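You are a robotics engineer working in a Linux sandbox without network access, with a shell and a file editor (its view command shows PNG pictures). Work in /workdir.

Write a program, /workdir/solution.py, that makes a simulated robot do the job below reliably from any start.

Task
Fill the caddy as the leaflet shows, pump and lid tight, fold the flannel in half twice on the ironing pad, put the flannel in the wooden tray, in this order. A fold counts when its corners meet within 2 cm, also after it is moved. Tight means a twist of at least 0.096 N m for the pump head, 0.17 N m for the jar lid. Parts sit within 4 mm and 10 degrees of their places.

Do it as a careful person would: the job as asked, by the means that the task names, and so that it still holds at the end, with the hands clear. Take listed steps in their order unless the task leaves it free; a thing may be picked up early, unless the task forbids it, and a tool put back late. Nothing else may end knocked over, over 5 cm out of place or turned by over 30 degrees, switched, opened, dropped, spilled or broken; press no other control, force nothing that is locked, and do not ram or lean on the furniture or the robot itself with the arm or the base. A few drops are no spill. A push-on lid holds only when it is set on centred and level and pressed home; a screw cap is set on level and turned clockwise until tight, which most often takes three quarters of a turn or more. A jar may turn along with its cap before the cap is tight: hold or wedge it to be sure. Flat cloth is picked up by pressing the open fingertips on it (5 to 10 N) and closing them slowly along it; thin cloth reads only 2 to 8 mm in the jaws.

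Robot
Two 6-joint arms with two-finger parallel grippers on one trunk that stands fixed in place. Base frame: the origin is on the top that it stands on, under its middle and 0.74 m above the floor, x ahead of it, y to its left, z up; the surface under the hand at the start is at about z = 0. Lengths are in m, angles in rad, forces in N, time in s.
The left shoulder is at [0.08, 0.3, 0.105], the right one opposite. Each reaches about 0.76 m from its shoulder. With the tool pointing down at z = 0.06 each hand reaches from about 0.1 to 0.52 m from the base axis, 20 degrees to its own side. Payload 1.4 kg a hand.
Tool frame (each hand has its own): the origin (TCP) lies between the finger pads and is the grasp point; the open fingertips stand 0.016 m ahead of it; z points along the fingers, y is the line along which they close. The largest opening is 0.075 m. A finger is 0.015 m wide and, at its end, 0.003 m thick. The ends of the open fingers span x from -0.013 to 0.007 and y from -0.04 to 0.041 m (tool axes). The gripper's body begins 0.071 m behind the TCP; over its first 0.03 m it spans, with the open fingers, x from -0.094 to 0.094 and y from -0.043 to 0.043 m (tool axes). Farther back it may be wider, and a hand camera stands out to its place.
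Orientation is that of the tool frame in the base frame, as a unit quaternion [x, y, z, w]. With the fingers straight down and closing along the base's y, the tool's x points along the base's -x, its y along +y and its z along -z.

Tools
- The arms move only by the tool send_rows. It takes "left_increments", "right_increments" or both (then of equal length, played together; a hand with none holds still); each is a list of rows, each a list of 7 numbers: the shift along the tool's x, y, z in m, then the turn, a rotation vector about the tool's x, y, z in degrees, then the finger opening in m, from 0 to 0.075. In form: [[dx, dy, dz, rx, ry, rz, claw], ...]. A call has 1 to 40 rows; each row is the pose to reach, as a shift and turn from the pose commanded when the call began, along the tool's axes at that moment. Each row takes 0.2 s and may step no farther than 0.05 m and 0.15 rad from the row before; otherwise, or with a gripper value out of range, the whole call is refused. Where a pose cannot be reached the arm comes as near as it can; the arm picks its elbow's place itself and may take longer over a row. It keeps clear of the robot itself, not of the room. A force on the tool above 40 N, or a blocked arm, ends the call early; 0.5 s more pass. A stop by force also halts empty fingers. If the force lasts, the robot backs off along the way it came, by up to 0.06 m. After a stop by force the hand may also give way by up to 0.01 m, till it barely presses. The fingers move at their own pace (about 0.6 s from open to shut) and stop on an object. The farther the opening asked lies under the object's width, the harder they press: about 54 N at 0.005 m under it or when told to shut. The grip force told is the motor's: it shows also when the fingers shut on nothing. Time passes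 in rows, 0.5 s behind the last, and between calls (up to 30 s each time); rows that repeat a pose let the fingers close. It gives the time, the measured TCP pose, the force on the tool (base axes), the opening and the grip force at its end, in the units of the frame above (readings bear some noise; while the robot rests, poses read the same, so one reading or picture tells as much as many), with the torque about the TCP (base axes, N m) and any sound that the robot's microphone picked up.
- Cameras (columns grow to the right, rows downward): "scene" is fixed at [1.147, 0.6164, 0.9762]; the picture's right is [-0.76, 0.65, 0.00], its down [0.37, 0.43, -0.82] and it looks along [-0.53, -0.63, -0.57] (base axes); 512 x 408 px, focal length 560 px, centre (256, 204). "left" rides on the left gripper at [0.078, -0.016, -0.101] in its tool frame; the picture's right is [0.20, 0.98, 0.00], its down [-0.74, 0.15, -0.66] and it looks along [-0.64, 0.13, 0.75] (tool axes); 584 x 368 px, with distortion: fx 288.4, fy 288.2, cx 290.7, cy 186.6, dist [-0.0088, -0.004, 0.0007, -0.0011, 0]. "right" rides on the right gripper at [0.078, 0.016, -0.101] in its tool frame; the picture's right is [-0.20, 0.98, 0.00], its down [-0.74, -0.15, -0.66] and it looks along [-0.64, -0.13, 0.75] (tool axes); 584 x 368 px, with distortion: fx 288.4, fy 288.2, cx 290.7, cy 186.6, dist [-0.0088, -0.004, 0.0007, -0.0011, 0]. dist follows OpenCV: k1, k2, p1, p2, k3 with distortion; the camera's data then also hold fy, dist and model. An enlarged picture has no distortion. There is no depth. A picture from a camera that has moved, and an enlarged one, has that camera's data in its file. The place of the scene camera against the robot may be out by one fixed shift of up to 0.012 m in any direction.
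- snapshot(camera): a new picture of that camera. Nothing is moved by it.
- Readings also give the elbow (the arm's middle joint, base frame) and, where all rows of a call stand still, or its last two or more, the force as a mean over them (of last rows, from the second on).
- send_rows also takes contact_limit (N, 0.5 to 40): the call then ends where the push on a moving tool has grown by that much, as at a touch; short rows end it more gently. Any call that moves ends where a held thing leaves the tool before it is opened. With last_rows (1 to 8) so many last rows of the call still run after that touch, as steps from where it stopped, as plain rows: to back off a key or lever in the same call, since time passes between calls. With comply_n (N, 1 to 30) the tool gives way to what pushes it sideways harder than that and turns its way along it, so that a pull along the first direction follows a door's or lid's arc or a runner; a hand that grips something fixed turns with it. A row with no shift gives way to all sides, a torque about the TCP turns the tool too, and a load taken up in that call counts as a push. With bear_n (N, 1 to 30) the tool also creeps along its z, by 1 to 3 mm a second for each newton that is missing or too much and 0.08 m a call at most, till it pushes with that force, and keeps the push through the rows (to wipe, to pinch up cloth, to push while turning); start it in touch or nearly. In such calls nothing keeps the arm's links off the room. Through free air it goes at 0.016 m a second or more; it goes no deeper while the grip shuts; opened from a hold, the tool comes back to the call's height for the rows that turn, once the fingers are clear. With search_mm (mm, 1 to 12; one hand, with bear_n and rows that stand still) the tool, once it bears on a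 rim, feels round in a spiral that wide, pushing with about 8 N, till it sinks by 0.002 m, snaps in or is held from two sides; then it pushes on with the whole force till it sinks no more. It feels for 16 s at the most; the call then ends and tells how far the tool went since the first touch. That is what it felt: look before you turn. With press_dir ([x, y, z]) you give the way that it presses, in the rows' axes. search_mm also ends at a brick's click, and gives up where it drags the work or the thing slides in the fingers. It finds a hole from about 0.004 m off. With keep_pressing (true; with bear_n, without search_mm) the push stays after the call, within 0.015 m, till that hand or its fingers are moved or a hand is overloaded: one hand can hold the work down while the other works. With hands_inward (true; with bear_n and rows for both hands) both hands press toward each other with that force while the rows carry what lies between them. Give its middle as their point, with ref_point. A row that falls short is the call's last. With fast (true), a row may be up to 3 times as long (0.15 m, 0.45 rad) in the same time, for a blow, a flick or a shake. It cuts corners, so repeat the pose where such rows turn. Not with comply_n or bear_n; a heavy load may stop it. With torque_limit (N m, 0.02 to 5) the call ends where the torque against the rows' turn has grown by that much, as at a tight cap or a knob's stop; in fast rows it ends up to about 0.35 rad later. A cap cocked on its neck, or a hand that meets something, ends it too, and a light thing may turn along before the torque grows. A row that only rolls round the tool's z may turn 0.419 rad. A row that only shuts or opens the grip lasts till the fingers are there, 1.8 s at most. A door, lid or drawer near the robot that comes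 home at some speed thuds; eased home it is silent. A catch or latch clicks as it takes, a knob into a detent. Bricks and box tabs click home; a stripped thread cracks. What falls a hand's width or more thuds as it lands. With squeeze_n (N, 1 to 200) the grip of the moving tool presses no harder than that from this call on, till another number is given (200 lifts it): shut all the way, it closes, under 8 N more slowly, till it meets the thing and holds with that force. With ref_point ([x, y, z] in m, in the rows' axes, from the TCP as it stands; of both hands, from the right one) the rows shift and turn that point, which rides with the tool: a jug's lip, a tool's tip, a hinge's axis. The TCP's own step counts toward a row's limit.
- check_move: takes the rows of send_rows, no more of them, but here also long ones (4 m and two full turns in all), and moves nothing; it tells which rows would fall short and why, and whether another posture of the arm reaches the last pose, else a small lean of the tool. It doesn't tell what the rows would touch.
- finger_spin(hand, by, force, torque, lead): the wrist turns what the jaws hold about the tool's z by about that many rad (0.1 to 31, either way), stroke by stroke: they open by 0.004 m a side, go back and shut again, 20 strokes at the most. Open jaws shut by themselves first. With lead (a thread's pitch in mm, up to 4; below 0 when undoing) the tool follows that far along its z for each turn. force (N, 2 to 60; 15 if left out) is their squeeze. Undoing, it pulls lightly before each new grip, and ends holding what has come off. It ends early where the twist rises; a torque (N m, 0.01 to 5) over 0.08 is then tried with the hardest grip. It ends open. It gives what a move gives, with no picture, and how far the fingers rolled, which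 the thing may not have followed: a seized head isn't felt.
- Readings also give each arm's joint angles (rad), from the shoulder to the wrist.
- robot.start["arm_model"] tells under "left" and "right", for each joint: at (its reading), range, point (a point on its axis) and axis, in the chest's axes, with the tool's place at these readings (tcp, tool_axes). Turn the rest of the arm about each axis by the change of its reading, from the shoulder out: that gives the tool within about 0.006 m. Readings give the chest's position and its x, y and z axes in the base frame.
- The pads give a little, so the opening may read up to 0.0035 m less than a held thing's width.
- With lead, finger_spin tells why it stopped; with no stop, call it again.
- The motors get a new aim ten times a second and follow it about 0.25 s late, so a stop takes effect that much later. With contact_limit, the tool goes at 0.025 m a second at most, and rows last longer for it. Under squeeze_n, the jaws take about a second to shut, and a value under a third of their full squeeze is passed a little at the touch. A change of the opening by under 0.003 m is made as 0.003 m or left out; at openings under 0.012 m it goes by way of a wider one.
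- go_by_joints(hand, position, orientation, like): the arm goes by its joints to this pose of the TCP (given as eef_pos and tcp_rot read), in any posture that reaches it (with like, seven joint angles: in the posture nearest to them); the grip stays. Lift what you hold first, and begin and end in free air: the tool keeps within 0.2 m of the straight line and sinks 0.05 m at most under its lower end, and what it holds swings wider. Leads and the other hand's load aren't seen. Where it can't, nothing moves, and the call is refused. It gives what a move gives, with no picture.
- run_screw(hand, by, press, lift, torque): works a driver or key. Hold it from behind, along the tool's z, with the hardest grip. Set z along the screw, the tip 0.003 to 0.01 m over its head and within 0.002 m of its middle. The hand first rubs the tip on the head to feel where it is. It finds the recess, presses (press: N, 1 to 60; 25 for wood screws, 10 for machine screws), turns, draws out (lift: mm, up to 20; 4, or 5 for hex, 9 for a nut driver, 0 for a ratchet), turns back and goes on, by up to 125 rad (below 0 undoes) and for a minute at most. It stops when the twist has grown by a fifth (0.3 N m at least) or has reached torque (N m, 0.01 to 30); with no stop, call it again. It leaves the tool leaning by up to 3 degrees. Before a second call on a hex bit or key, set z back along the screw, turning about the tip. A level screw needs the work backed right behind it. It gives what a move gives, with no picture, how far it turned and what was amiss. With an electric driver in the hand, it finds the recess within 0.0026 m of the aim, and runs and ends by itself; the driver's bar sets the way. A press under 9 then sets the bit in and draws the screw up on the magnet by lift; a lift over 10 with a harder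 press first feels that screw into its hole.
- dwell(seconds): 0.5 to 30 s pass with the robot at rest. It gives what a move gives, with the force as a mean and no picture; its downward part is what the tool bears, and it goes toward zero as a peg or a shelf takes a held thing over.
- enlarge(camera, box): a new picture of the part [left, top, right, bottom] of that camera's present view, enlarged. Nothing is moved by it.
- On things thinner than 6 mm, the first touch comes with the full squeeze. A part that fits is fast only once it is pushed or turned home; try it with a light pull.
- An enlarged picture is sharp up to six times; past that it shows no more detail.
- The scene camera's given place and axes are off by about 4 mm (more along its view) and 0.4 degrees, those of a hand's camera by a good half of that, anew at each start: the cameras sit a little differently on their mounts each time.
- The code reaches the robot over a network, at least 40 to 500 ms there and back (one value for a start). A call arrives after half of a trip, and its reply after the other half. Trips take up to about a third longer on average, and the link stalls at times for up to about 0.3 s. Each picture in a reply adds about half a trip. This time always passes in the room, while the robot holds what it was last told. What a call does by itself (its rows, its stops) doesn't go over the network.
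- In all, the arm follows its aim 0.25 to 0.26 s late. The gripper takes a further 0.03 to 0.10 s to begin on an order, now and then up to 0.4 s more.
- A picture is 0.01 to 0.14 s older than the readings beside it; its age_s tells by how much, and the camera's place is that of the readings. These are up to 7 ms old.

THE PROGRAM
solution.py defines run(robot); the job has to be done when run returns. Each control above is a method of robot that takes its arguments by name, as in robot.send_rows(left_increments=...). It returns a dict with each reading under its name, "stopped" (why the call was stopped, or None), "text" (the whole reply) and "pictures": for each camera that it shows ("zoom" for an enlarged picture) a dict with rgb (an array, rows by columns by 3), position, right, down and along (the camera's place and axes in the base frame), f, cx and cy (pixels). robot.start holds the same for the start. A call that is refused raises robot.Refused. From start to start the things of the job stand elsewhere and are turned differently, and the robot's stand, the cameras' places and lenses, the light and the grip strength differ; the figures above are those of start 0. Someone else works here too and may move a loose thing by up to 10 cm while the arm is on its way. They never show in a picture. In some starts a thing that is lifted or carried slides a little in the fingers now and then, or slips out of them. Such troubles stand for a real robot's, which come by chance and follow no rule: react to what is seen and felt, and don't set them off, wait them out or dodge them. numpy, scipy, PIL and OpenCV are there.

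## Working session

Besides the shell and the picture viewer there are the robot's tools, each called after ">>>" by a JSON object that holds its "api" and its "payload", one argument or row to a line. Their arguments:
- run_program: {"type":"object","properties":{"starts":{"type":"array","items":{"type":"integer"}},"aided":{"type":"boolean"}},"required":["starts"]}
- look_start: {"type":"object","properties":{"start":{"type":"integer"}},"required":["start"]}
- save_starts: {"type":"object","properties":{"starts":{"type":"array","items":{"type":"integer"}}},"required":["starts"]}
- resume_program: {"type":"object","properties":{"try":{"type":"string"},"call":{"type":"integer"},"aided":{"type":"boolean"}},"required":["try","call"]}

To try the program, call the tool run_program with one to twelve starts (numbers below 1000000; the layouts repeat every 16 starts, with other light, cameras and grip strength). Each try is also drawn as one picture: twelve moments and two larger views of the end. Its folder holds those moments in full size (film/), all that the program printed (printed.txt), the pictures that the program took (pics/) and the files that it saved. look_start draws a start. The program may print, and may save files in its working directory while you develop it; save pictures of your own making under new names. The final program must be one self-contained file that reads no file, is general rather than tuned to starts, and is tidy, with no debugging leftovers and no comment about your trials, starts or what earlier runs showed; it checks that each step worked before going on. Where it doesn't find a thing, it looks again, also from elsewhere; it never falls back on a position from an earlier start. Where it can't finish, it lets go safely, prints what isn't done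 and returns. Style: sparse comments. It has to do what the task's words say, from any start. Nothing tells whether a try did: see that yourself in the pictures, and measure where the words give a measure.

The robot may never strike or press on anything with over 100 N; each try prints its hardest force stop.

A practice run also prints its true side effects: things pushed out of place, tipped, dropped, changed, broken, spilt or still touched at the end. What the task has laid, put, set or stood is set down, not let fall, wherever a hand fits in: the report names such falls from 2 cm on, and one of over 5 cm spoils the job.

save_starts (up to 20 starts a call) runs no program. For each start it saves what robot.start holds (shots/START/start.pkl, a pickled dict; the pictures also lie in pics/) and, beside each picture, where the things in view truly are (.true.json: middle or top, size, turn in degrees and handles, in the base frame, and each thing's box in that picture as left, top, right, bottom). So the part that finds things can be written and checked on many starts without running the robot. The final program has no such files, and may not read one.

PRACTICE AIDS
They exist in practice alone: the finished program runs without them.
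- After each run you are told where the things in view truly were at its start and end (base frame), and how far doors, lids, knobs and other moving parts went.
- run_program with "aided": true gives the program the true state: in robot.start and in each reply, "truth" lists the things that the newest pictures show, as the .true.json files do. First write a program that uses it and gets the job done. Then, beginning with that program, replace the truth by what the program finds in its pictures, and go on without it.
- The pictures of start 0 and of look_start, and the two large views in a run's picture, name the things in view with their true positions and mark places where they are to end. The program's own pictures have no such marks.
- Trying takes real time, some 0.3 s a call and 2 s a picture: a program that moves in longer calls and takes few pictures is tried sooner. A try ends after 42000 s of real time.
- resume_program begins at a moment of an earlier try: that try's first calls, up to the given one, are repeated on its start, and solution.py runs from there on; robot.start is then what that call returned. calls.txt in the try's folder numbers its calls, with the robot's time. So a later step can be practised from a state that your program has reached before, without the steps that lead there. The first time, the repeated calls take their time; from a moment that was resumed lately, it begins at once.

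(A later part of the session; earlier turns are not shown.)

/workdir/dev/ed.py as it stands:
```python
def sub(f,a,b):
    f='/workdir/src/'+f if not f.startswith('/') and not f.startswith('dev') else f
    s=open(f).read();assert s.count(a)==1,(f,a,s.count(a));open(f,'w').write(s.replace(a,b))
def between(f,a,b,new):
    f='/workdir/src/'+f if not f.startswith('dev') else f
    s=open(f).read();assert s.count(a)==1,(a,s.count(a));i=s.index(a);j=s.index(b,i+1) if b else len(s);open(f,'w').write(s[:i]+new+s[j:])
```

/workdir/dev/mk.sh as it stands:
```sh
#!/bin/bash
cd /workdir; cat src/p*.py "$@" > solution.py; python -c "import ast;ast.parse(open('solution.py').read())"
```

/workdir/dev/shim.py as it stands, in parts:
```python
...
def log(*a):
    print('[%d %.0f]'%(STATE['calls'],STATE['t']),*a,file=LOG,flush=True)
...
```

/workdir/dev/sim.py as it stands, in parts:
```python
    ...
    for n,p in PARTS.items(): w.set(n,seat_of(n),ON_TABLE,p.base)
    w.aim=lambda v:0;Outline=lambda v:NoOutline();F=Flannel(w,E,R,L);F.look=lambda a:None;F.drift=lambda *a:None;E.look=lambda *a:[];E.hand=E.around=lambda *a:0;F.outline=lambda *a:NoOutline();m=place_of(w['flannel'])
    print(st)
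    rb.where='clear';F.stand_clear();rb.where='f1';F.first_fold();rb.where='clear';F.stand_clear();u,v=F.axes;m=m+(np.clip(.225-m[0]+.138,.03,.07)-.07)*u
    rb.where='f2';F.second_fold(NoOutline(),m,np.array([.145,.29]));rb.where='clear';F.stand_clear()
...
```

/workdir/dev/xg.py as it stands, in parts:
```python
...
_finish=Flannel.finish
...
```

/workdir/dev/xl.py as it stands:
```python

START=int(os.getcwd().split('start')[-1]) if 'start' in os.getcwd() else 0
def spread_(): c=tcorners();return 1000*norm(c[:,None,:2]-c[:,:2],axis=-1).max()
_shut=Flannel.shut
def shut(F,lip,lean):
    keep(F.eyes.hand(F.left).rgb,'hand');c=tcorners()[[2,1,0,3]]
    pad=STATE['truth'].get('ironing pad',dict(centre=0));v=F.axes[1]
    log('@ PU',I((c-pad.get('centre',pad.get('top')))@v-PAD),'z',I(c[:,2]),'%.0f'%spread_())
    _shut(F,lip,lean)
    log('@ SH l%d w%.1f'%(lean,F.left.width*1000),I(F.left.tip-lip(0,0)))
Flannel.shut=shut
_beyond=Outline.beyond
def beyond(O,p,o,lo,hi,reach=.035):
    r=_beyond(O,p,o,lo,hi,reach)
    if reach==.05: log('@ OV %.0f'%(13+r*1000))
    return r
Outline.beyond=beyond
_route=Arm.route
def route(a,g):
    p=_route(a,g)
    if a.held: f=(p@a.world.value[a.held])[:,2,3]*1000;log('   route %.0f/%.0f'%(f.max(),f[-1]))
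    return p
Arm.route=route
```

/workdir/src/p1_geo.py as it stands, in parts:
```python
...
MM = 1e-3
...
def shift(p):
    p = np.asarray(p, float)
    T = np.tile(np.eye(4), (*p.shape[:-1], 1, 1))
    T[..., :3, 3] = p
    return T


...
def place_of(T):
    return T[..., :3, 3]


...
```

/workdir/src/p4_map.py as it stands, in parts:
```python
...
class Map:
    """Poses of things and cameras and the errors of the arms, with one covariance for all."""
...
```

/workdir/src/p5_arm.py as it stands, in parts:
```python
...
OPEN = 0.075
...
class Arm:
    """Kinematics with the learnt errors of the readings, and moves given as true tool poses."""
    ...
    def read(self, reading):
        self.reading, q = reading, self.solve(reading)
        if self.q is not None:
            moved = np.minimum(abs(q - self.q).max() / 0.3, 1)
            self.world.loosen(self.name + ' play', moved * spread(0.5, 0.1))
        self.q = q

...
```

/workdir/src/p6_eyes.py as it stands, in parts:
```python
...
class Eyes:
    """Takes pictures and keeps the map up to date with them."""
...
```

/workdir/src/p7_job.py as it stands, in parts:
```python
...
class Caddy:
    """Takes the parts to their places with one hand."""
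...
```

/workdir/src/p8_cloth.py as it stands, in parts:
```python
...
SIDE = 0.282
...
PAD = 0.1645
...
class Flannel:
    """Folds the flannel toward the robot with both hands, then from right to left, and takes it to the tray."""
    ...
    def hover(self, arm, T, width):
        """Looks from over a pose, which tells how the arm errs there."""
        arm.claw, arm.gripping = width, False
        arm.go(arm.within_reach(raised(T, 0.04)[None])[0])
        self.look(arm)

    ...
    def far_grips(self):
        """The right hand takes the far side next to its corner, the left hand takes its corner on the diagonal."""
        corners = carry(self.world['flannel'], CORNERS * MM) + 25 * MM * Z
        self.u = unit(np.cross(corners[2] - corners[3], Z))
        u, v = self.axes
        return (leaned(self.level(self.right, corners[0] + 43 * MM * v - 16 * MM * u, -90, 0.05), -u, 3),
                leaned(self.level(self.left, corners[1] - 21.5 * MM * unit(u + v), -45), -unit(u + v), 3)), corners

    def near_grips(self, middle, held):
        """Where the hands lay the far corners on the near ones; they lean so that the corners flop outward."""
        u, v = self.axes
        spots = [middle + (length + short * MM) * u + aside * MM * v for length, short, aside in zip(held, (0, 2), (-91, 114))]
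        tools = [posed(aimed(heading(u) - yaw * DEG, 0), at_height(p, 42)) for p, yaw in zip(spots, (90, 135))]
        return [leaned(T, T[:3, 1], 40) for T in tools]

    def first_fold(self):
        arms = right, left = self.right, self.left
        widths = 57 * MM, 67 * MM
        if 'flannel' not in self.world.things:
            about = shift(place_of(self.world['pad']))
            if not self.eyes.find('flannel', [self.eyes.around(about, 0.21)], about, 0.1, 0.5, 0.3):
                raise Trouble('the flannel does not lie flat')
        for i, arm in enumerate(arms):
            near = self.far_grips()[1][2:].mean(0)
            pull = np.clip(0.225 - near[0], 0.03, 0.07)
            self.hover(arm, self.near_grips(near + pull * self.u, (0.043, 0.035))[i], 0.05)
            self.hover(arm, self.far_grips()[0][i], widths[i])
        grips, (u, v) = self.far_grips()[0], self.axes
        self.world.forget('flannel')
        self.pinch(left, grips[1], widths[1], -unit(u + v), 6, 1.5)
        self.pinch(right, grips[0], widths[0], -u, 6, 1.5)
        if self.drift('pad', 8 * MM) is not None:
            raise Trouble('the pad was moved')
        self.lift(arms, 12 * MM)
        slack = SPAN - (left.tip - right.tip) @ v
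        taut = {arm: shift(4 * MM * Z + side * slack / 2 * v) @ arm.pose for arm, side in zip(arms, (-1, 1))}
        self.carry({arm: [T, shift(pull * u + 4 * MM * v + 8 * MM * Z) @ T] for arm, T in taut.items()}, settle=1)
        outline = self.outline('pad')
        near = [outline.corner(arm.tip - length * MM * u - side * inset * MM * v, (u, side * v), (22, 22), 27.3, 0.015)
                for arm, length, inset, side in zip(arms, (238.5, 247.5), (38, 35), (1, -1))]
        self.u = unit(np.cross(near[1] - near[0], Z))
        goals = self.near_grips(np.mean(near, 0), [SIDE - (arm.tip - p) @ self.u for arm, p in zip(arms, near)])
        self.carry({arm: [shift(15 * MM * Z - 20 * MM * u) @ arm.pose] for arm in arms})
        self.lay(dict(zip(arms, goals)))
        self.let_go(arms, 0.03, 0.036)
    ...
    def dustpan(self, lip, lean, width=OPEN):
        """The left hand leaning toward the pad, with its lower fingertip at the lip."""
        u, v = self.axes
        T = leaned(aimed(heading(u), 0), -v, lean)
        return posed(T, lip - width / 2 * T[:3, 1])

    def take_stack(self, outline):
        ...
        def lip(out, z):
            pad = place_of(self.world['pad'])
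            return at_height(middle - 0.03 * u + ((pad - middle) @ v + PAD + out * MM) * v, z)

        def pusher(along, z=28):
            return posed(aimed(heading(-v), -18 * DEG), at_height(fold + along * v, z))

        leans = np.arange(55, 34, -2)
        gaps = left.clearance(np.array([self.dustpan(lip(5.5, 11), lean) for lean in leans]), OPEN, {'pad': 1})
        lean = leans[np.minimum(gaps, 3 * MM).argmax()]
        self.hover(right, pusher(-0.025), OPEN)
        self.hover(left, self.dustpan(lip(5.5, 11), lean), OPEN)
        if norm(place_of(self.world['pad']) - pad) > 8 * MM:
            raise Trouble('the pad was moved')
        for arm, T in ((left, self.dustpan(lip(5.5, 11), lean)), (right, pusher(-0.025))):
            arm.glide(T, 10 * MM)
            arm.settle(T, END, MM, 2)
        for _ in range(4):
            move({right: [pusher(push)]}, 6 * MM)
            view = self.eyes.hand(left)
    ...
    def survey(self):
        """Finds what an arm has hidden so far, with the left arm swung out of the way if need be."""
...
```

View /tmp/a.jpg

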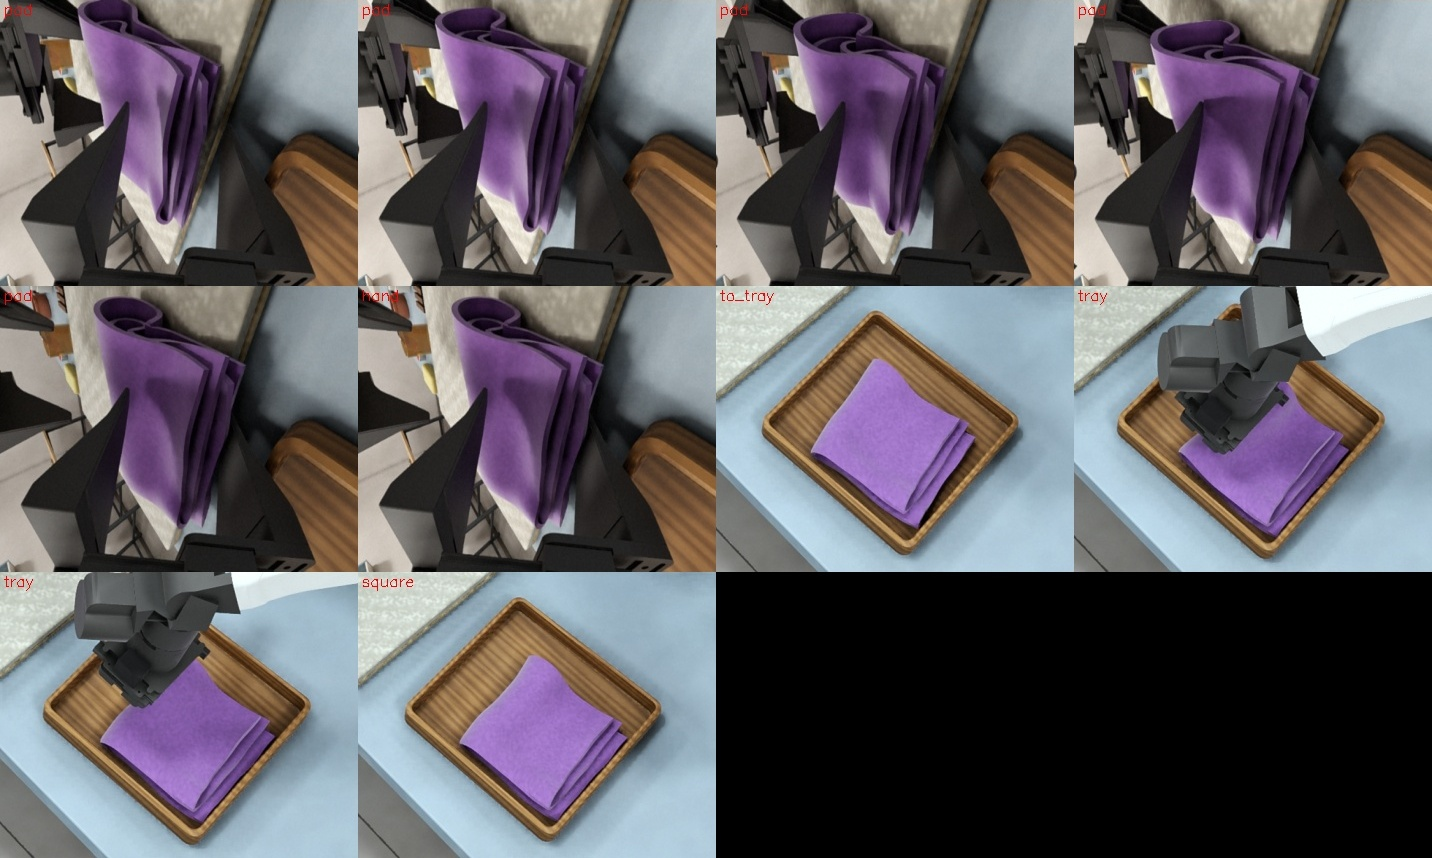

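```bash
cd /workdir; cp -r src src_bak_049; cat > /tmp/e.py <<'EOF'
exec(open('/workdir/dev/ed.py').read())
sub('p8_cloth.py',"""            near = self.far_grips()[1][2:].mean(0)
            pull = np.clip(0.225 - near[0], 0.03, 0.07)
            self.hover(arm, self.near_grips(near + pull * self.u, (0.043, 0.035))[i], 0.05)
""","""            near = self.far_grips()[1][2:].mean(0)
            pull = self.pull(near)
            self.hover(arm, self.near_grips(near + pull, (0.043, 0.035))[i], 0.05)
""")
sub('p8_cloth.py',"shift(pull * u + 4 * MM * v + 8 * MM * Z) @ T","shift(pull + 8 * MM * Z) @ T")
sub('p8_cloth.py',"""    def first_fold(self):
""","""    def pull(self, near):
        \"\"\"The drag that brings the middle of the near side into reach, and the left side to the pad's edge.\"\"\"
        u, v = self.axes
        room = (place_of(self.world['pad']) - near) @ v + PAD - SIDE / 2
        return np.clip(0.225 - near[0], 0.048, 0.07) * u + np.clip(room + 3 * MM, 0, 0.03) * v

    def first_fold(self):
""")
sub('p8_cloth.py',"self.hover(left, self.dustpan(lip(5.5, 11), lean), OPEN)","self.hover(left, self.dustpan(lip(40, 11), lean), OPEN)")
EOF
python /tmp/e.py; cat > dev/xm.py <<'EOF'

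def cloth_only(robot):
    world=Map();eyes=Eyes(robot,world);R,L=Arm(robot,'right',world),Arm(robot,'left',world);STATE['cap']=530
    STATE['stage']='flat'
    Caddy(world,eyes,R).survey();F=Flannel(world,eyes,R,L);_finish(F);log('@ DONE')
_dev=run
def run(robot):
    _dev(robot);os._exit(3)
experiment=cloth_only
EOF
sed -i 's/F.outline=lambda \*a:NoOutline();m=/F.close_up=lambda *a:NoOutline();&/; s/m=m+(np.clip(.225-m\[0\]+.138,.03,.07)-.07)\*u/m=m+(np.clip(.225-m[0]+.138,.048,.07)-.07)*u+.025*v/' dev/sim.py
dev/mk.sh; (timeout 280 python dev/sim.py 0,1,2,3,4,5,6,7 > /tmp/s1.txt 2>&1 &  timeout 280 python dev/sim.py 8,9,10,11,12,13,14,15 > /tmp/s2.txt 2>&1; wait); cat /tmp/s1.txt /tmp/s2.txt | grep -v 'sim \| sq ' | grep -v 'room 0.[1-9].* gap [3-9] \|room 0.[1-9].* gap [1-9][0-9]' | cut -c1-90 | tr '\n' ';' | tr -s ' ' | cut -c1-2500
```

```text
0; left tray room 1.03 gap 8 [ 0.2646 -0.104 0.0459] ('116 link3 piece7', array([-51., ; left tray room 0.46 gap 1 [0.2105 0.1216 0.0286] ('190 hand post', array([-15., -5., ;1; left tray room 0.33 gap 1 [0.2027 0.085 0.0292] ('143 hand post', array([-25., -12., ;2; left tray room 1.01 gap 7 [ 0.263 -0.1145 0.0475] ('127 hand piece9', array([-51., ; left tray room 0.50 gap 1 [0.2127 0.1146 0.0286] ('191 hand post', array([-17., -3., ;3; left tray room 0.57 gap 1 [0.2355 0.125 0.0283] ('210 hand post', array([-12., 1., ;4; left tray room 0.66 gap 1 [0.3466 0.1341 0.0277] ('262 link0 post', array([-7., 26., 9;5; left tray room 0.66 gap 1 [0.2795 0.1464 0.028 ] ('244 link0 post', array([ -7., 14.,;6; left tray room 1.01 gap 8 [ 0.2615 -0.1078 0.0486] ('131 hand piece9', array([-46., ; left tray room 0.17 gap 1 [0.2527 0.1258 0.0285] ('152 hand post', array([-15., -22., ;7; left tray room 0.27 gap 1 [0.2939 0.1027 0.0286] ('164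 hand post', array([-20., -11., ;8; left tray room 0.66 gap 1 [0.3561 0.1194 0.028 ] ('265 link0 post', array([-10., 30.,;9; left tray room 0.13 gap 1 [0.1577 0.0931 0.03 ] ('118 hand post', array([-31., -31., ;10; left tray room 0.66 gap 1 [0.307 0.0904 0.028 ] ('210 hand post', array([-16., 8., ;11; left tray room 0.66 gap 1 [0.2483 0.1468 0.0281] ('235 link0 post', array([ -7., 6.,;12; left tray room 0.02 gap 13 [0.1736 0.079 0.0306] ('64 hand post', array([-49., -44., ; left tray room 0.02 gap 1 [0.1736 0.079 0.0306] ('64 hand post', array([-49., -44., 1; left tray room 0.04 gap 5 [0.1532 0.1104 0.1029] ('67 hand post', array([-49., -50., 1;13; left tray room 0.35 gap 1 [0.331 0.1556 0.0286] ('280 link0 post', array([-7., 35., 8;14; left tray room 0.63 gap 1 [0.2718 0.1641 0.0283] ('252 link0 post', array([ -5., 18.,;15; left tray room 0.06 gap 13 [0.164 0.0601 0.0309] ('58 hand post', array([-51., -35., ; left tray room 0.06 gap 1 [0.164 0.0601 0.0309] ('58 hand post', array([-51., -35., 1; left tray room 0.07 gap 5 [0.1482 0.0944 0.1029] ('62 hand post', array([-50., -41., 1;
```

```bash
cd /workdir; dev/mk.sh dev/devutil.py dev/shim.py dev/xe.py dev/xg.py dev/xl.py dev/xm.py
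```

```text
(no output)
```

>>> {"api": "run_program", "payload": {
  "starts": [202,205,209,211,176,178,180,181,182,183,184,185],
  "aided": true
}}

```text
start 202: the program did not end by itself; ended at 178 s after 120 calls; force stops 0; side effects: none; picture: runs/050_start202/film.png
truly, at the start (base frame, m): dispenser bottle middle [0.279, -0.804, 0.049], turned 103.0 degrees; hand cream jar middle [0.3, -0.628, 0.021], turned 100.0 degrees; tealight holder middle [0.37, -0.695, 0.017], turned 90.0 degrees; red tealight middle [0.432, -0.601, 0.008], turned 97.0 degrees; amber glass shade middle [0.373, -0.519, 0.028], turned 116.0 degrees; soap dish middle [0.449, -0.786, 0.008], turned -176.0 degrees; slatted soap rest middle [0.285, -0.504, 0.008], turned 93.0 degrees; honey soap middle [0.456, -0.527, 0.011], turned -179.0 degrees; pump head middle [0.29, -0.717, 0.051], turned 106.0 degrees; jar lid middle [0.376, -0.803, 0.007], turned 87.0 degrees; flannel middle [0.322, -0.287, 0.025], its own corners [[0.473, -0.428, 0.026], [0.463, -0.147, 0.027], [0.179, -0.151, 0.025], [0.189, -0.433, 0.025]], 100% lying open; ironing pad top [0.323, -0.288, 0.022], turned 90.0 degrees; wooden tray top [0.339, 0.036, 0.005], turned 94.0 degrees; bamboo caddy middle [0.18, -0.665, 0.009], turned 90.0 degrees; caddy leaflet middle [-0.031, -0.724, 0.133], turned 90.0 degrees; pump block middle [0.284, -0.718, 0.027], turned 106.0 degrees
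truly, at the end (base frame, m): dispenser bottle middle [0.279, -0.804, 0.049], turned 103.0 degrees; hand cream jar middle [0.3, -0.628, 0.021], turned 100.0 degrees; tealight holder middle [0.37, -0.695, 0.017], turned 90.0 degrees; red tealight middle [0.432, -0.601, 0.008], turned 97.0 degrees; amber glass shade middle [0.373, -0.519, 0.028], turned 116.0 degrees; soap dish middle [0.449, -0.786, 0.008], turned -176.0 degrees; slatted soap rest middle [0.285, -0.504, 0.008], turned 93.0 degrees; honey soap middle [0.456, -0.527, 0.011], turned -179.0 degrees; pump head middle [0.29, -0.717, 0.051], turned 106.0 degrees; jar lid middle [0.376, -0.803, 0.007], turned 87.0 degrees; flannel middle [0.35, 0.073, 0.02], its own corners [[0.275, 0.133, 0.024], [0.285, 0.136, 0.018], [0.28, 0.127, 0.008], [0.291, 0.133, 0.033]], 27% lying open; ironing pad top [0.323, -0.288, 0.022], turned 90.0 degrees; wooden tray top [0.339, 0.04, 0.005], turned 94.0 degrees; ironing pad middle [0.323, -0.288, 0.011], turned 90.0 degrees; wooden tray middle [0.339, 0.04, 0.015], turned 94.0 degrees; bamboo caddy middle [0.18, -0.665, 0.009], turned 90.0 degrees

start 205: the program did not end by itself; ended at 194 s after 122 calls; force stops 0; side effects: none; picture: runs/050_start205/film.png
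truly, at the start (base frame, m): dispenser bottle middle [0.327, -0.731, 0.049], turned 75.0 degrees; hand cream jar middle [0.342, -0.544, 0.021], turned 77.0 degrees; tealight holder middle [0.42, -0.644, 0.017], turned 90.0 degrees; red tealight middle [0.459, -0.579, 0.008], turned 81.0 degrees; amber glass shade middle [0.416, -0.506, 0.028], turned 93.0 degrees; soap dish middle [0.513, -0.672, 0.008], turned 180.0 degrees; slatted soap rest middle [0.335, -0.472, 0.008], turned 90.0 degrees; honey soap middle [0.494, -0.478, 0.011], turned 160.0 degrees; pump head middle [0.348, -0.644, 0.051], turned 77.0 degrees; jar lid middle [0.429, -0.731, 0.007], turned 112.0 degrees; flannel middle [0.327, -0.246, 0.025], its own corners [[0.476, -0.388, 0.026], [0.469, -0.107, 0.027], [0.186, -0.109, 0.025], [0.193, -0.39, 0.025]], 100% lying open; ironing pad top [0.328, -0.247, 0.022], turned 89.0 degrees; wooden tray top [0.328, 0.091, 0.005], turned 60.0 degrees; bamboo caddy middle [0.23, -0.615, 0.009], turned 90.0 degrees; caddy leaflet middle [0.05, -0.693, 0.133], turned 94.0 degrees; pump block middle [0.342, -0.643, 0.027], turned 77.0 degrees
truly, at the end (base frame, m): dispenser bottle middle [0.327, -0.731, 0.049], turned 75.0 degrees; hand cream jar middle [0.342, -0.544, 0.021], turned 77.0 degrees; tealight holder middle [0.42, -0.644, 0.017], turned 90.0 degrees; red tealight middle [0.459, -0.579, 0.008], turned 81.0 degrees; amber glass shade middle [0.416, -0.506, 0.028], turned 93.0 degrees; soap dish middle [0.513, -0.672, 0.008], turned 180.0 degrees; slatted soap rest middle [0.335, -0.472, 0.008], turned 90.0 degrees; honey soap middle [0.494, -0.478, 0.011], turned 160.0 degrees; pump head middle [0.348, -0.644, 0.051], turned 77.0 degrees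; jar lid middle [0.429, -0.731, 0.007], turned 112.0 degrees; flannel middle [0.348, 0.108, 0.019], its own corners [[0.34, 0.198, 0.021], [0.345, 0.195, 0.016], [0.332, 0.195, 0.008], [0.337, 0.191, 0.028]], 28% lying open; ironing pad top [0.328, -0.247, 0.022], turned 89.0 degrees; wooden tray top [0.328, 0.091, 0.005], turned 60.0 degrees; ironing pad middle [0.328, -0.247, 0.011], turned 89.0 degrees; wooden tray middle [0.328, 0.091, 0.015], turned 60.0 degrees; bamboo caddy middle [0.23, -0.615, 0.009], turned 90.0 degrees

start 209: the program did not end by itself; ended at 200 s after 125 calls; force stops 0; side effects: none; picture: runs/050_start209/film.png
truly, at the start (base frame, m): dispenser bottle middle [0.283, -0.778, 0.049], turned 113.0 degrees; hand cream jar middle [0.275, -0.604, 0.021], turned 82.0 degrees; tealight holder middle [0.37, -0.695, 0.017], turned 90.0 degrees; red tealight middle [0.434, -0.636, 0.008], turned 73.0 degrees; amber glass shade middle [0.367, -0.556, 0.028], turned 75.0 degrees; soap dish middle [0.455, -0.785, 0.008], turned 179.0 degrees; slatted soap rest middle [0.285, -0.522, 0.008], turned 90.0 degrees; honey soap middle [0.448, -0.557, 0.011], turned -158.0 degrees; pump head middle [0.301, -0.697, 0.051], turned 98.0 degrees; jar lid middle [0.382, -0.774, 0.007], turned 91.0 degrees; flannel middle [0.297, -0.3, 0.025], its own corners [[0.462, -0.425, 0.026], [0.424, -0.146, 0.027], [0.142, -0.18, 0.025], [0.181, -0.459, 0.025]], 100% lying open; ironing pad top [0.299, -0.301, 0.022], turned 95.0 degrees; wooden tray top [0.23, 0.028, 0.005], turned 89.0 degrees; bamboo caddy middle [0.18, -0.665, 0.009], turned 90.0 degrees; caddy leaflet middle [-0.06, -0.607, 0.133], turned 81.0 degrees; pump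 block middle [0.295, -0.698, 0.027], turned 98.0 degrees
truly, at the end (base frame, m): dispenser bottle middle [0.283, -0.778, 0.049], turned 113.0 degrees; hand cream jar middle [0.275, -0.604, 0.021], turned 82.0 degrees; tealight holder middle [0.37, -0.695, 0.017], turned 90.0 degrees; red tealight middle [0.434, -0.636, 0.008], turned 73.0 degrees; amber glass shade middle [0.367, -0.556, 0.028], turned 75.0 degrees; soap dish middle [0.455, -0.785, 0.008], turned 179.0 degrees; slatted soap rest middle [0.285, -0.522, 0.008], turned 90.0 degrees; honey soap middle [0.448, -0.557, 0.011], turned -158.0 degrees; pump head middle [0.301, -0.697, 0.051], turned 98.0 degrees; jar lid middle [0.382, -0.774, 0.007], turned 91.0 degrees; flannel middle [0.246, 0.062, 0.02], its own corners [[0.203, 0.139, 0.037], [0.195, 0.13, 0.024], [0.196, 0.13, 0.008], [0.196, 0.126, 0.033]], 26% lying open; ironing pad top [0.299, -0.301, 0.022], turned 95.0 degrees; wooden tray top [0.23, 0.031, 0.005], turned 89.0 degrees; ironing pad middle [0.299, -0.301, 0.011], turned 95.0 degrees; wooden tray middle [0.23, 0.031, 0.015], turned 89.0 degrees; bamboo caddy middle [0.18, -0.665, 0.009], turned 90.0 degrees

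start 211: the program did not end by itself; ended at 184 s after 123 calls; force stops 0; side effects: none; picture: runs/050_start211/film.png
truly, at the start (base frame, m): dispenser bottle middle [0.351, -0.719, 0.049], turned 86.0 degrees; hand cream jar middle [0.326, -0.539, 0.021], turned 94.0 degrees; tealight holder middle [0.42, -0.645, 0.017], turned 90.0 degrees; red tealight middle [0.42, -0.585, 0.008], turned 90.0 degrees; amber glass shade middle [0.429, -0.517, 0.028], turned 86.0 degrees; soap dish middle [0.497, -0.669, 0.008], turned 178.0 degrees; slatted soap rest middle [0.345, -0.467, 0.008], turned 88.0 degrees; honey soap middle [0.505, -0.552, 0.011], turned 168.0 degrees; pump head middle [0.342, -0.618, 0.051], turned 81.0 degrees; jar lid middle [0.448, -0.753, 0.007], turned 89.0 degrees; flannel middle [0.293, -0.262, 0.025], its own corners [[0.444, -0.402, 0.026], [0.434, -0.121, 0.027], [0.15, -0.127, 0.025], [0.16, -0.408, 0.025]], 100% lying open; ironing pad top [0.294, -0.263, 0.022], turned 90.0 degrees; wooden tray top [0.255, 0.064, 0.005], turned 81.0 degrees; bamboo caddy middle [0.23, -0.615, 0.009], turned 90.0 degrees; pump block middle [0.336, -0.617, 0.027], turned 81.0 degrees; caddy leaflet middle [-0.015, -0.64, 0.133], turned 81.0 degrees
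truly, at the end (base frame, m): dispenser bottle middle [0.351, -0.719, 0.049], turned 86.0 degrees; hand cream jar middle [0.326, -0.539, 0.021], turned 94.0 degrees; tealight holder middle [0.42, -0.645, 0.017], turned 90.0 degrees; red tealight middle [0.42, -0.585, 0.008], turned 90.0 degrees; amber glass shade middle [0.429, -0.517, 0.028], turned 86.0 degrees; soap dish middle [0.497, -0.669, 0.008], turned 178.0 degrees; slatted soap rest middle [0.345, -0.467, 0.008], turned 88.0 degrees; honey soap middle [0.505, -0.552, 0.011], turned 168.0 degrees; pump head middle [0.342, -0.618, 0.051], turned 81.0 degrees; jar lid middle [0.448, -0.753, 0.007], turned 89.0 degrees; flannel middle [0.27, 0.095, 0.019], its own corners [[0.221, 0.171, 0.022], [0.219, 0.171, 0.017], [0.213, 0.166, 0.008], [0.223, 0.163, 0.034]], 27% lying open; ironing pad top [0.294, -0.263, 0.022], turned 90.0 degrees; wooden tray top [0.255, 0.065, 0.005], turned 81.0 degrees; ironing pad middle [0.294, -0.263, 0.011], turned 90.0 degrees; wooden tray middle [0.255, 0.065, 0.015], turned 81.0 degrees; bamboo caddy middle [0.23, -0.615, 0.009], turned 90.0 degrees

start 176: the program did not end by itself; ended at 314 s after 160 calls; force stops 0; side effects: none; picture: runs/050_start176/film.png
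truly, at the start (base frame, m): dispenser bottle middle [0.331, -0.718, 0.049], turned 115.0 degrees; hand cream jar middle [0.336, -0.536, 0.021], turned 95.0 degrees; tealight holder middle [0.423, -0.653, 0.017], turned 89.0 degrees; red tealight middle [0.422, -0.572, 0.008], turned 62.0 degrees; amber glass shade middle [0.423, -0.491, 0.028], turned 89.0 degrees; soap dish middle [0.496, -0.669, 0.008], turned -173.0 degrees; slatted soap rest middle [0.335, -0.472, 0.008], turned 90.0 degrees; honey soap middle [0.495, -0.511, 0.011], turned 171.0 degrees; pump head middle [0.351, -0.62, 0.051], turned 95.0 degrees; jar lid middle [0.415, -0.771, 0.007], turned 91.0 degrees; flannel middle [0.324, -0.249, 0.025], its own corners [[0.48, -0.384, 0.026], [0.459, -0.103, 0.027], [0.176, -0.119, 0.025], [0.197, -0.4, 0.025]], 100% lying open; ironing pad top [0.325, -0.25, 0.022], turned 92.0 degrees; wooden tray top [0.231, 0.061, 0.005], turned 82.0 degrees; bamboo caddy middle [0.23, -0.615, 0.009], turned 90.0 degrees; caddy leaflet middle [0.059, -0.654, 0.133], turned 90.0 degrees; pump block middle [0.344, -0.621, 0.027], turned 95.0 degrees
truly, at the end (base frame, m): dispenser bottle middle [0.331, -0.718, 0.049], turned 115.0 degrees; hand cream jar middle [0.336, -0.536, 0.021], turned 95.0 degrees; tealight holder middle [0.423, -0.653, 0.017], turned 89.0 degrees; red tealight middle [0.422, -0.572, 0.008], turned 62.0 degrees; amber glass shade middle [0.423, -0.491, 0.028], turned 89.0 degrees; soap dish middle [0.496, -0.669, 0.008], turned -173.0 degrees; slatted soap rest middle [0.335, -0.472, 0.008], turned 90.0 degrees; honey soap middle [0.495, -0.511, 0.011], turned 171.0 degrees; pump head middle [0.351, -0.62, 0.051], turned 95.0 degrees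; jar lid middle [0.415, -0.771, 0.007], turned 91.0 degrees; flannel middle [0.245, 0.097, 0.024], its own corners [[0.191, 0.164, 0.021], [0.203, 0.17, 0.018], [0.205, 0.171, 0.008], [0.192, 0.15, 0.025]], 25% lying open; ironing pad top [0.324, -0.245, 0.022], turned 91.0 degrees; wooden tray top [0.23, 0.068, 0.005], turned 83.0 degrees; ironing pad middle [0.324, -0.245, 0.011], turned 91.0 degrees; wooden tray middle [0.23, 0.068, 0.015], turned 83.0 degrees; bamboo caddy middle [0.23, -0.615, 0.009], turned 90.0 degrees

start 178: the program did not end by itself; ended at 181 s after 129 calls; force stops 0; side effects: none; picture: runs/050_start178/film.png
truly, at the start (base frame, m): dispenser bottle middle [0.325, -0.729, 0.049], turned 102.0 degrees; hand cream jar middle [0.349, -0.558, 0.021], turned 85.0 degrees; tealight holder middle [0.42, -0.645, 0.017], turned 90.0 degrees; red tealight middle [0.42, -0.585, 0.008], turned 90.0 degrees; amber glass shade middle [0.433, -0.519, 0.028], turned 72.0 degrees; soap dish middle [0.504, -0.678, 0.008], turned 171.0 degrees; slatted soap rest middle [0.344, -0.487, 0.008], turned 85.0 degrees; honey soap middle [0.51, -0.549, 0.011], turned -178.0 degrees; pump head middle [0.345, -0.637, 0.051], turned 105.0 degrees; jar lid middle [0.416, -0.758, 0.007], turned 69.0 degrees; flannel middle [0.319, -0.263, 0.025], its own corners [[0.473, -0.4, 0.026], [0.458, -0.119, 0.027], [0.174, -0.13, 0.025], [0.19, -0.411, 0.025]], 100% lying open; ironing pad top [0.321, -0.264, 0.022], turned 91.0 degrees; wooden tray top [0.23, 0.053, 0.005], turned 79.0 degrees; bamboo caddy middle [0.23, -0.615, 0.009], turned 90.0 degrees; pump block middle [0.339, -0.638, 0.027], turned 105.0 degrees; caddy leaflet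 middle [-0.012, -0.643, 0.133], turned 91.0 degrees
truly, at the end (base frame, m): dispenser bottle middle [0.325, -0.729, 0.049], turned 102.0 degrees; hand cream jar middle [0.349, -0.558, 0.021], turned 85.0 degrees; tealight holder middle [0.42, -0.645, 0.017], turned 90.0 degrees; red tealight middle [0.42, -0.585, 0.008], turned 90.0 degrees; amber glass shade middle [0.433, -0.519, 0.028], turned 72.0 degrees; soap dish middle [0.504, -0.678, 0.008], turned 171.0 degrees; slatted soap rest middle [0.344, -0.487, 0.008], turned 85.0 degrees; honey soap middle [0.51, -0.549, 0.011], turned -178.0 degrees; pump head middle [0.345, -0.637, 0.051], turned 105.0 degrees; jar lid middle [0.416, -0.758, 0.007], turned 69.0 degrees; flannel middle [0.25, 0.081, 0.018], its own corners [[0.192, 0.154, 0.02], [0.198, 0.16, 0.018], [0.192, 0.155, 0.008], [0.2, 0.148, 0.033]], 27% lying open; ironing pad top [0.321, -0.264, 0.022], turned 91.0 degrees; wooden tray top [0.23, 0.053, 0.005], turned 79.0 degrees; ironing pad middle [0.321, -0.264, 0.011], turned 91.0 degrees; wooden tray middle [0.23, 0.053, 0.015], turned 79.0 degrees; bamboo caddy middle [0.23, -0.615, 0.009], turned 90.0 degrees

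start 180: the program did not end by itself; ended at 230 s after 122 calls; force stops 0; side effects: none; picture: runs/050_start180/film.png
truly, at the start (base frame, m): dispenser bottle middle [0.33, -0.739, 0.049], turned 98.0 degrees; hand cream jar middle [0.321, -0.55, 0.021], turned 84.0 degrees; tealight holder middle [0.414, -0.646, 0.017], turned 94.0 degrees; red tealight middle [0.411, -0.562, 0.008], turned 96.0 degrees; amber glass shade middle [0.42, -0.48, 0.028], turned 79.0 degrees; soap dish middle [0.501, -0.695, 0.008], turned 161.0 degrees; slatted soap rest middle [0.335, -0.472, 0.008], turned 90.0 degrees; honey soap middle [0.505, -0.492, 0.011], turned -162.0 degrees; pump head middle [0.339, -0.631, 0.051], turned 87.0 degrees; jar lid middle [0.413, -0.769, 0.007], turned 82.0 degrees; flannel middle [0.31, -0.254, 0.025], its own corners [[0.457, -0.399, 0.026], [0.455, -0.118, 0.027], [0.172, -0.114, 0.025], [0.173, -0.396, 0.025]], 100% lying open; ironing pad top [0.311, -0.255, 0.022], turned 88.0 degrees; wooden tray top [0.363, 0.072, 0.005], turned 78.0 degrees; bamboo caddy middle [0.23, -0.615, 0.009], turned 90.0 degrees; caddy leaflet middle [0.022, -0.671, 0.133], turned 99.0 degrees; pump block middle [0.333, -0.63, 0.027], turned 87.0 degrees
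truly, at the end (base frame, m): dispenser bottle middle [0.33, -0.739, 0.049], turned 98.0 degrees; hand cream jar middle [0.321, -0.55, 0.021], turned 84.0 degrees; tealight holder middle [0.414, -0.646, 0.017], turned 94.0 degrees; red tealight middle [0.411, -0.562, 0.008], turned 96.0 degrees; amber glass shade middle [0.42, -0.48, 0.028], turned 79.0 degrees; soap dish middle [0.501, -0.695, 0.008], turned 161.0 degrees; slatted soap rest middle [0.335, -0.472, 0.008], turned 90.0 degrees; honey soap middle [0.505, -0.492, 0.011], turned -162.0 degrees; pump head middle [0.339, -0.631, 0.051], turned 87.0 degrees; jar lid middle [0.413, -0.769, 0.007], turned 82.0 degrees; flannel middle [0.376, 0.104, 0.017], its own corners [[0.33, 0.184, 0.022], [0.323, 0.184, 0.016], [0.32, 0.179, 0.008], [0.331, 0.173, 0.03]], 28% lying open; ironing pad top [0.311, -0.255, 0.022], turned 88.0 degrees; wooden tray top [0.364, 0.076, 0.005], turned 77.0 degrees; ironing pad middle [0.311, -0.255, 0.011], turned 88.0 degrees; wooden tray middle [0.364, 0.076, 0.015], turned 77.0 degrees; bamboo caddy middle [0.23, -0.615, 0.009], turned 90.0 degrees

start 181: the program did not end by itself; ended at 202 s after 122 calls; force stops 0; side effects: none; picture: runs/050_start181/film.png
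truly, at the start (base frame, m): dispenser bottle middle [0.344, -0.704, 0.049], turned 110.0 degrees; hand cream jar middle [0.33, -0.542, 0.021], turned 86.0 degrees; tealight holder middle [0.422, -0.648, 0.017], turned 89.0 degrees; red tealight middle [0.437, -0.567, 0.008], turned 52.0 degrees; amber glass shade middle [0.429, -0.47, 0.028], turned 73.0 degrees; soap dish middle [0.502, -0.695, 0.008], turned -170.0 degrees; slatted soap rest middle [0.338, -0.457, 0.008], turned 84.0 degrees; honey soap middle [0.513, -0.497, 0.011], turned 167.0 degrees; pump head middle [0.348, -0.619, 0.051], turned 93.0 degrees; jar lid middle [0.423, -0.746, 0.007], turned 97.0 degrees; flannel middle [0.309, -0.246, 0.025], its own corners [[0.465, -0.381, 0.026], [0.446, -0.101, 0.027], [0.162, -0.115, 0.025], [0.181, -0.396, 0.025]], 100% lying open; ironing pad top [0.31, -0.247, 0.022], turned 91.0 degrees; wooden tray top [0.295, 0.084, 0.005], turned 77.0 degrees; bamboo caddy middle [0.23, -0.615, 0.009], turned 90.0 degrees; pump block middle [0.342, -0.619, 0.027], turned 93.0 degrees; caddy leaflet middle [0.002, -0.656, 0.133], turned 100.0 degrees
truly, at the end (base frame, m): dispenser bottle middle [0.344, -0.704, 0.049], turned 110.0 degrees; hand cream jar middle [0.33, -0.542, 0.021], turned 86.0 degrees; tealight holder middle [0.422, -0.648, 0.017], turned 89.0 degrees; red tealight middle [0.437, -0.567, 0.008], turned 52.0 degrees; amber glass shade middle [0.429, -0.47, 0.028], turned 73.0 degrees; soap dish middle [0.502, -0.695, 0.008], turned -170.0 degrees; slatted soap rest middle [0.338, -0.457, 0.008], turned 84.0 degrees; honey soap middle [0.513, -0.497, 0.011], turned 167.0 degrees; pump head middle [0.348, -0.619, 0.051], turned 93.0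 degrees; jar lid middle [0.423, -0.746, 0.007], turned 97.0 degrees; flannel middle [0.311, 0.113, 0.02], its own corners [[0.273, 0.191, 0.023], [0.274, 0.19, 0.017], [0.274, 0.19, 0.008], [0.274, 0.183, 0.031]], 26% lying open; ironing pad top [0.31, -0.247, 0.022], turned 91.0 degrees; wooden tray top [0.295, 0.084, 0.005], turned 77.0 degrees; ironing pad middle [0.31, -0.247, 0.011], turned 91.0 degrees; wooden tray middle [0.295, 0.084, 0.015], turned 77.0 degrees; bamboo caddy middle [0.23, -0.615, 0.009], turned 90.0 degrees

start 182: the program did not end by itself; ended at 176 s after 121 calls; force stops 0; side effects: none; picture: runs/050_start182/film.png
truly, at the start (base frame, m): dispenser bottle middle [0.325, -0.703, 0.049], turned 98.0 degrees; hand cream jar middle [0.335, -0.545, 0.021], turned 90.0 degrees; tealight holder middle [0.416, -0.648, 0.017], turned 94.0 degrees; red tealight middle [0.46, -0.57, 0.008], turned 87.0 degrees; amber glass shade middle [0.431, -0.503, 0.028], turned 94.0 degrees; soap dish middle [0.505, -0.705, 0.008], turned -176.0 degrees; slatted soap rest middle [0.351, -0.48, 0.008], turned 89.0 degrees; honey soap middle [0.505, -0.487, 0.011], turned -163.0 degrees; pump head middle [0.327, -0.621, 0.051], turned 89.0 degrees; jar lid middle [0.415, -0.758, 0.007], turned 102.0 degrees; flannel middle [0.305, -0.259, 0.025], its own corners [[0.457, -0.4, 0.026], [0.447, -0.119, 0.027], [0.163, -0.124, 0.025], [0.173, -0.405, 0.025]], 100% lying open; ironing pad top [0.307, -0.261, 0.022], turned 90.0 degrees; wooden tray top [0.304, 0.09, 0.005], turned 118.0 degrees; bamboo caddy middle [0.23, -0.615, 0.009], turned 90.0 degrees; caddy leaflet middle [0.065, -0.688, 0.133], turned 89.0 degrees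; pump block middle [0.321, -0.621, 0.027], turned 89.0 degrees
truly, at the end (base frame, m): dispenser bottle middle [0.325, -0.703, 0.049], turned 98.0 degrees; hand cream jar middle [0.335, -0.545, 0.021], turned 90.0 degrees; tealight holder middle [0.416, -0.648, 0.017], turned 94.0 degrees; red tealight middle [0.46, -0.57, 0.008], turned 87.0 degrees; amber glass shade middle [0.431, -0.503, 0.028], turned 94.0 degrees; soap dish middle [0.505, -0.705, 0.008], turned -176.0 degrees; slatted soap rest middle [0.351, -0.48, 0.008], turned 89.0 degrees; honey soap middle [0.505, -0.487, 0.011], turned -163.0 degrees; pump head middle [0.327, -0.621, 0.051], turned 89.0 degrees; jar lid middle [0.415, -0.758, 0.007], turned 102.0 degrees; flannel middle [0.296, 0.126, 0.02], its own corners [[0.217, 0.163, 0.023], [0.217, 0.164, 0.017], [0.216, 0.16, 0.008], [0.222, 0.159, 0.031]], 27% lying open; ironing pad top [0.307, -0.261, 0.022], turned 90.0 degrees; wooden tray top [0.301, 0.096, 0.005], turned 117.0 degrees; ironing pad middle [0.307, -0.261, 0.011], turned 90.0 degrees; wooden tray middle [0.301, 0.096, 0.015], turned 117.0 degrees; bamboo caddy middle [0.23, -0.615, 0.009], turned 90.0 degrees

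start 183: the program did not end by itself; ended at 190 s after 124 calls; force stops 0; side effects: none; picture: runs/050_start183/film.png
truly, at the start (base frame, m): dispenser bottle middle [0.333, -0.716, 0.049], turned 86.0 degrees; hand cream jar middle [0.352, -0.552, 0.021], turned 91.0 degrees; tealight holder middle [0.409, -0.647, 0.017], turned 85.0 degrees; red tealight middle [0.414, -0.581, 0.008], turned 95.0 degrees; amber glass shade middle [0.431, -0.51, 0.028], turned 100.0 degrees; soap dish middle [0.496, -0.726, 0.008], turned 179.0 degrees; slatted soap rest middle [0.351, -0.488, 0.008], turned 92.0 degrees; honey soap middle [0.514, -0.53, 0.011], turned 173.0 degrees; pump head middle [0.327, -0.627, 0.051], turned 90.0 degrees; jar lid middle [0.41, -0.717, 0.007], turned 90.0 degrees; flannel middle [0.294, -0.261, 0.025], its own corners [[0.449, -0.398, 0.026], [0.432, -0.117, 0.027], [0.149, -0.129, 0.025], [0.165, -0.41, 0.025]], 100% lying open; ironing pad top [0.295, -0.262, 0.022], turned 91.0 degrees; wooden tray top [0.348, 0.072, 0.005], turned 123.0 degrees; bamboo caddy middle [0.23, -0.615, 0.009], turned 90.0 degrees; pump block middle [0.321, -0.627, 0.027], turned 90.0 degrees; caddy leaflet middle [0.011, -0.652, 0.133], turned 90.0 degrees
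truly, at the end (base frame, m): dispenser bottle middle [0.333, -0.716, 0.049], turned 86.0 degrees; hand cream jar middle [0.352, -0.552, 0.021], turned 91.0 degrees; tealight holder middle [0.409, -0.647, 0.017], turned 85.0 degrees; red tealight middle [0.414, -0.581, 0.008], turned 95.0 degrees; amber glass shade middle [0.431, -0.51, 0.028], turned 100.0 degrees; soap dish middle [0.496, -0.726, 0.008], turned 179.0 degrees; slatted soap rest middle [0.351, -0.488, 0.008], turned 92.0 degrees; honey soap middle [0.514, -0.53, 0.011], turned 173.0 degrees; pump head middle [0.327, -0.627, 0.051], turned 90.0 degrees; jar lid middle [0.41, -0.717, 0.007], turned 90.0 degrees; flannel middle [0.34, 0.103, 0.02], its own corners [[0.255, 0.126, 0.02], [0.258, 0.133, 0.02], [0.252, 0.128, 0.008], [0.262, 0.125, 0.029]], 27% lying open; ironing pad top [0.295, -0.263, 0.022], turned 91.0 degrees; wooden tray top [0.348, 0.072, 0.005], turned 123.0 degrees; ironing pad middle [0.295, -0.263, 0.011], turned 91.0 degrees; wooden tray middle [0.348, 0.072, 0.015], turned 123.0 degrees; bamboo caddy middle [0.23, -0.615, 0.009], turned 90.0 degrees

start 184: the program did not end by itself; ended at 211 s after 127 calls; force stops 0; side effects: none; picture: runs/050_start184/film.png
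truly, at the start (base frame, m): dispenser bottle middle [0.334, -0.735, 0.049], turned 72.0 degrees; hand cream jar middle [0.324, -0.549, 0.021], turned 89.0 degrees; tealight holder middle [0.42, -0.645, 0.017], turned 90.0 degrees; red tealight middle [0.389, -0.557, 0.008], turned 92.0 degrees; amber glass shade middle [0.503, -0.478, 0.028], turned 102.0 degrees; soap dish middle [0.5, -0.672, 0.008], turned -174.0 degrees; slatted soap rest middle [0.368, -0.467, 0.008], turned 83.0 degrees; honey soap middle [0.499, -0.572, 0.011], turned 177.0 degrees; pump head middle [0.338, -0.639, 0.051], turned 97.0 degrees; jar lid middle [0.447, -0.761, 0.007], turned 76.0 degrees; flannel middle [0.331, -0.259, 0.025], its own corners [[0.482, -0.399, 0.026], [0.472, -0.118, 0.027], [0.188, -0.123, 0.025], [0.198, -0.405, 0.025]], 100% lying open; ironing pad top [0.332, -0.26, 0.022], turned 90.0 degrees; wooden tray top [0.367, 0.056, 0.005], turned 73.0 degrees; bamboo caddy middle [0.23, -0.615, 0.009], turned 90.0 degrees; caddy leaflet middle [0.011, -0.67, 0.133], turned 95.0 degrees; pump block middle [0.332, -0.639, 0.027], turned 97.0 degrees
truly, at the end (base frame, m): dispenser bottle middle [0.334, -0.735, 0.049], turned 72.0 degrees; hand cream jar middle [0.324, -0.549, 0.021], turned 89.0 degrees; tealight holder middle [0.42, -0.645, 0.017], turned 90.0 degrees; red tealight middle [0.389, -0.557, 0.008], turned 92.0 degrees; amber glass shade middle [0.503, -0.478, 0.028], turned 102.0 degrees; soap dish middle [0.5, -0.672, 0.008], turned -174.0 degrees; slatted soap rest middle [0.368, -0.467, 0.008], turned 83.0 degrees; honey soap middle [0.499, -0.572, 0.011], turned 177.0 degrees; pump head middle [0.338, -0.639, 0.051], turned 97.0 degrees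; jar lid middle [0.447, -0.761, 0.007], turned 76.0 degrees; flannel middle [0.381, 0.088, 0.02], its own corners [[0.341, 0.17, 0.022], [0.344, 0.17, 0.016], [0.341, 0.171, 0.008], [0.326, 0.152, 0.027]], 27% lying open; ironing pad top [0.332, -0.26, 0.022], turned 90.0 degrees; wooden tray top [0.368, 0.06, 0.005], turned 73.0 degrees; ironing pad middle [0.332, -0.26, 0.011], turned 90.0 degrees; wooden tray middle [0.368, 0.06, 0.015], turned 73.0 degrees; bamboo caddy middle [0.23, -0.615, 0.009], turned 90.0 degrees

start 185: the program did not end by itself; ended at 207 s after 130 calls; force stops 0; side effects: none; picture: runs/050_start185/film.png
truly, at the start (base frame, m): dispenser bottle middle [0.281, -0.802, 0.049], turned 83.0 degrees; hand cream jar middle [0.271, -0.609, 0.021], turned 88.0 degrees; tealight holder middle [0.365, -0.698, 0.017], turned 89.0 degrees; red tealight middle [0.369, -0.622, 0.008], turned 78.0 degrees; amber glass shade middle [0.383, -0.537, 0.028], turned 81.0 degrees; soap dish middle [0.45, -0.766, 0.008], turned 173.0 degrees; slatted soap rest middle [0.281, -0.537, 0.008], turned 84.0 degrees; honey soap middle [0.441, -0.649, 0.011], turned 157.0 degrees; pump head middle [0.292, -0.682, 0.051], turned 92.0 degrees; jar lid middle [0.369, -0.805, 0.007], turned 70.0 degrees; flannel middle [0.312, -0.304, 0.025], its own corners [[0.474, -0.432, 0.026], [0.442, -0.153, 0.027], [0.159, -0.181, 0.025], [0.191, -0.46, 0.025]], 100% lying open; ironing pad top [0.313, -0.305, 0.022], turned 94.0 degrees; wooden tray top [0.19, 0.039, 0.005], turned 94.0 degrees; bamboo caddy middle [0.18, -0.665, 0.009], turned 90.0 degrees; caddy leaflet middle [-0.083, -0.624, 0.133], turned 91.0 degrees; pump block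 middle [0.285, -0.682, 0.027], turned 92.0 degrees
truly, at the end (base frame, m): dispenser bottle middle [0.281, -0.802, 0.049], turned 83.0 degrees; hand cream jar middle [0.271, -0.609, 0.021], turned 88.0 degrees; tealight holder middle [0.365, -0.698, 0.017], turned 89.0 degrees; red tealight middle [0.369, -0.622, 0.008], turned 78.0 degrees; amber glass shade middle [0.383, -0.537, 0.028], turned 81.0 degrees; soap dish middle [0.45, -0.766, 0.008], turned 173.0 degrees; slatted soap rest middle [0.281, -0.537, 0.008], turned 84.0 degrees; honey soap middle [0.441, -0.649, 0.011], turned 157.0 degrees; pump head middle [0.292, -0.682, 0.051], turned 92.0 degrees; jar lid middle [0.369, -0.805, 0.007], turned 70.0 degrees; flannel middle [0.201, 0.068, 0.021], its own corners [[0.123, 0.11, 0.021], [0.13, 0.131, 0.023], [0.13, 0.135, 0.008], [0.134, 0.111, 0.031]], 26% lying open; ironing pad top [0.313, -0.305, 0.022], turned 94.0 degrees; wooden tray top [0.19, 0.04, 0.005], turned 94.0 degrees; ironing pad middle [0.313, -0.305, 0.011], turned 94.0 degrees; wooden tray middle [0.19, 0.04, 0.015], turned 94.0 degrees; bamboo caddy middle [0.18, -0.665, 0.009], turned 90.0 degrees
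```

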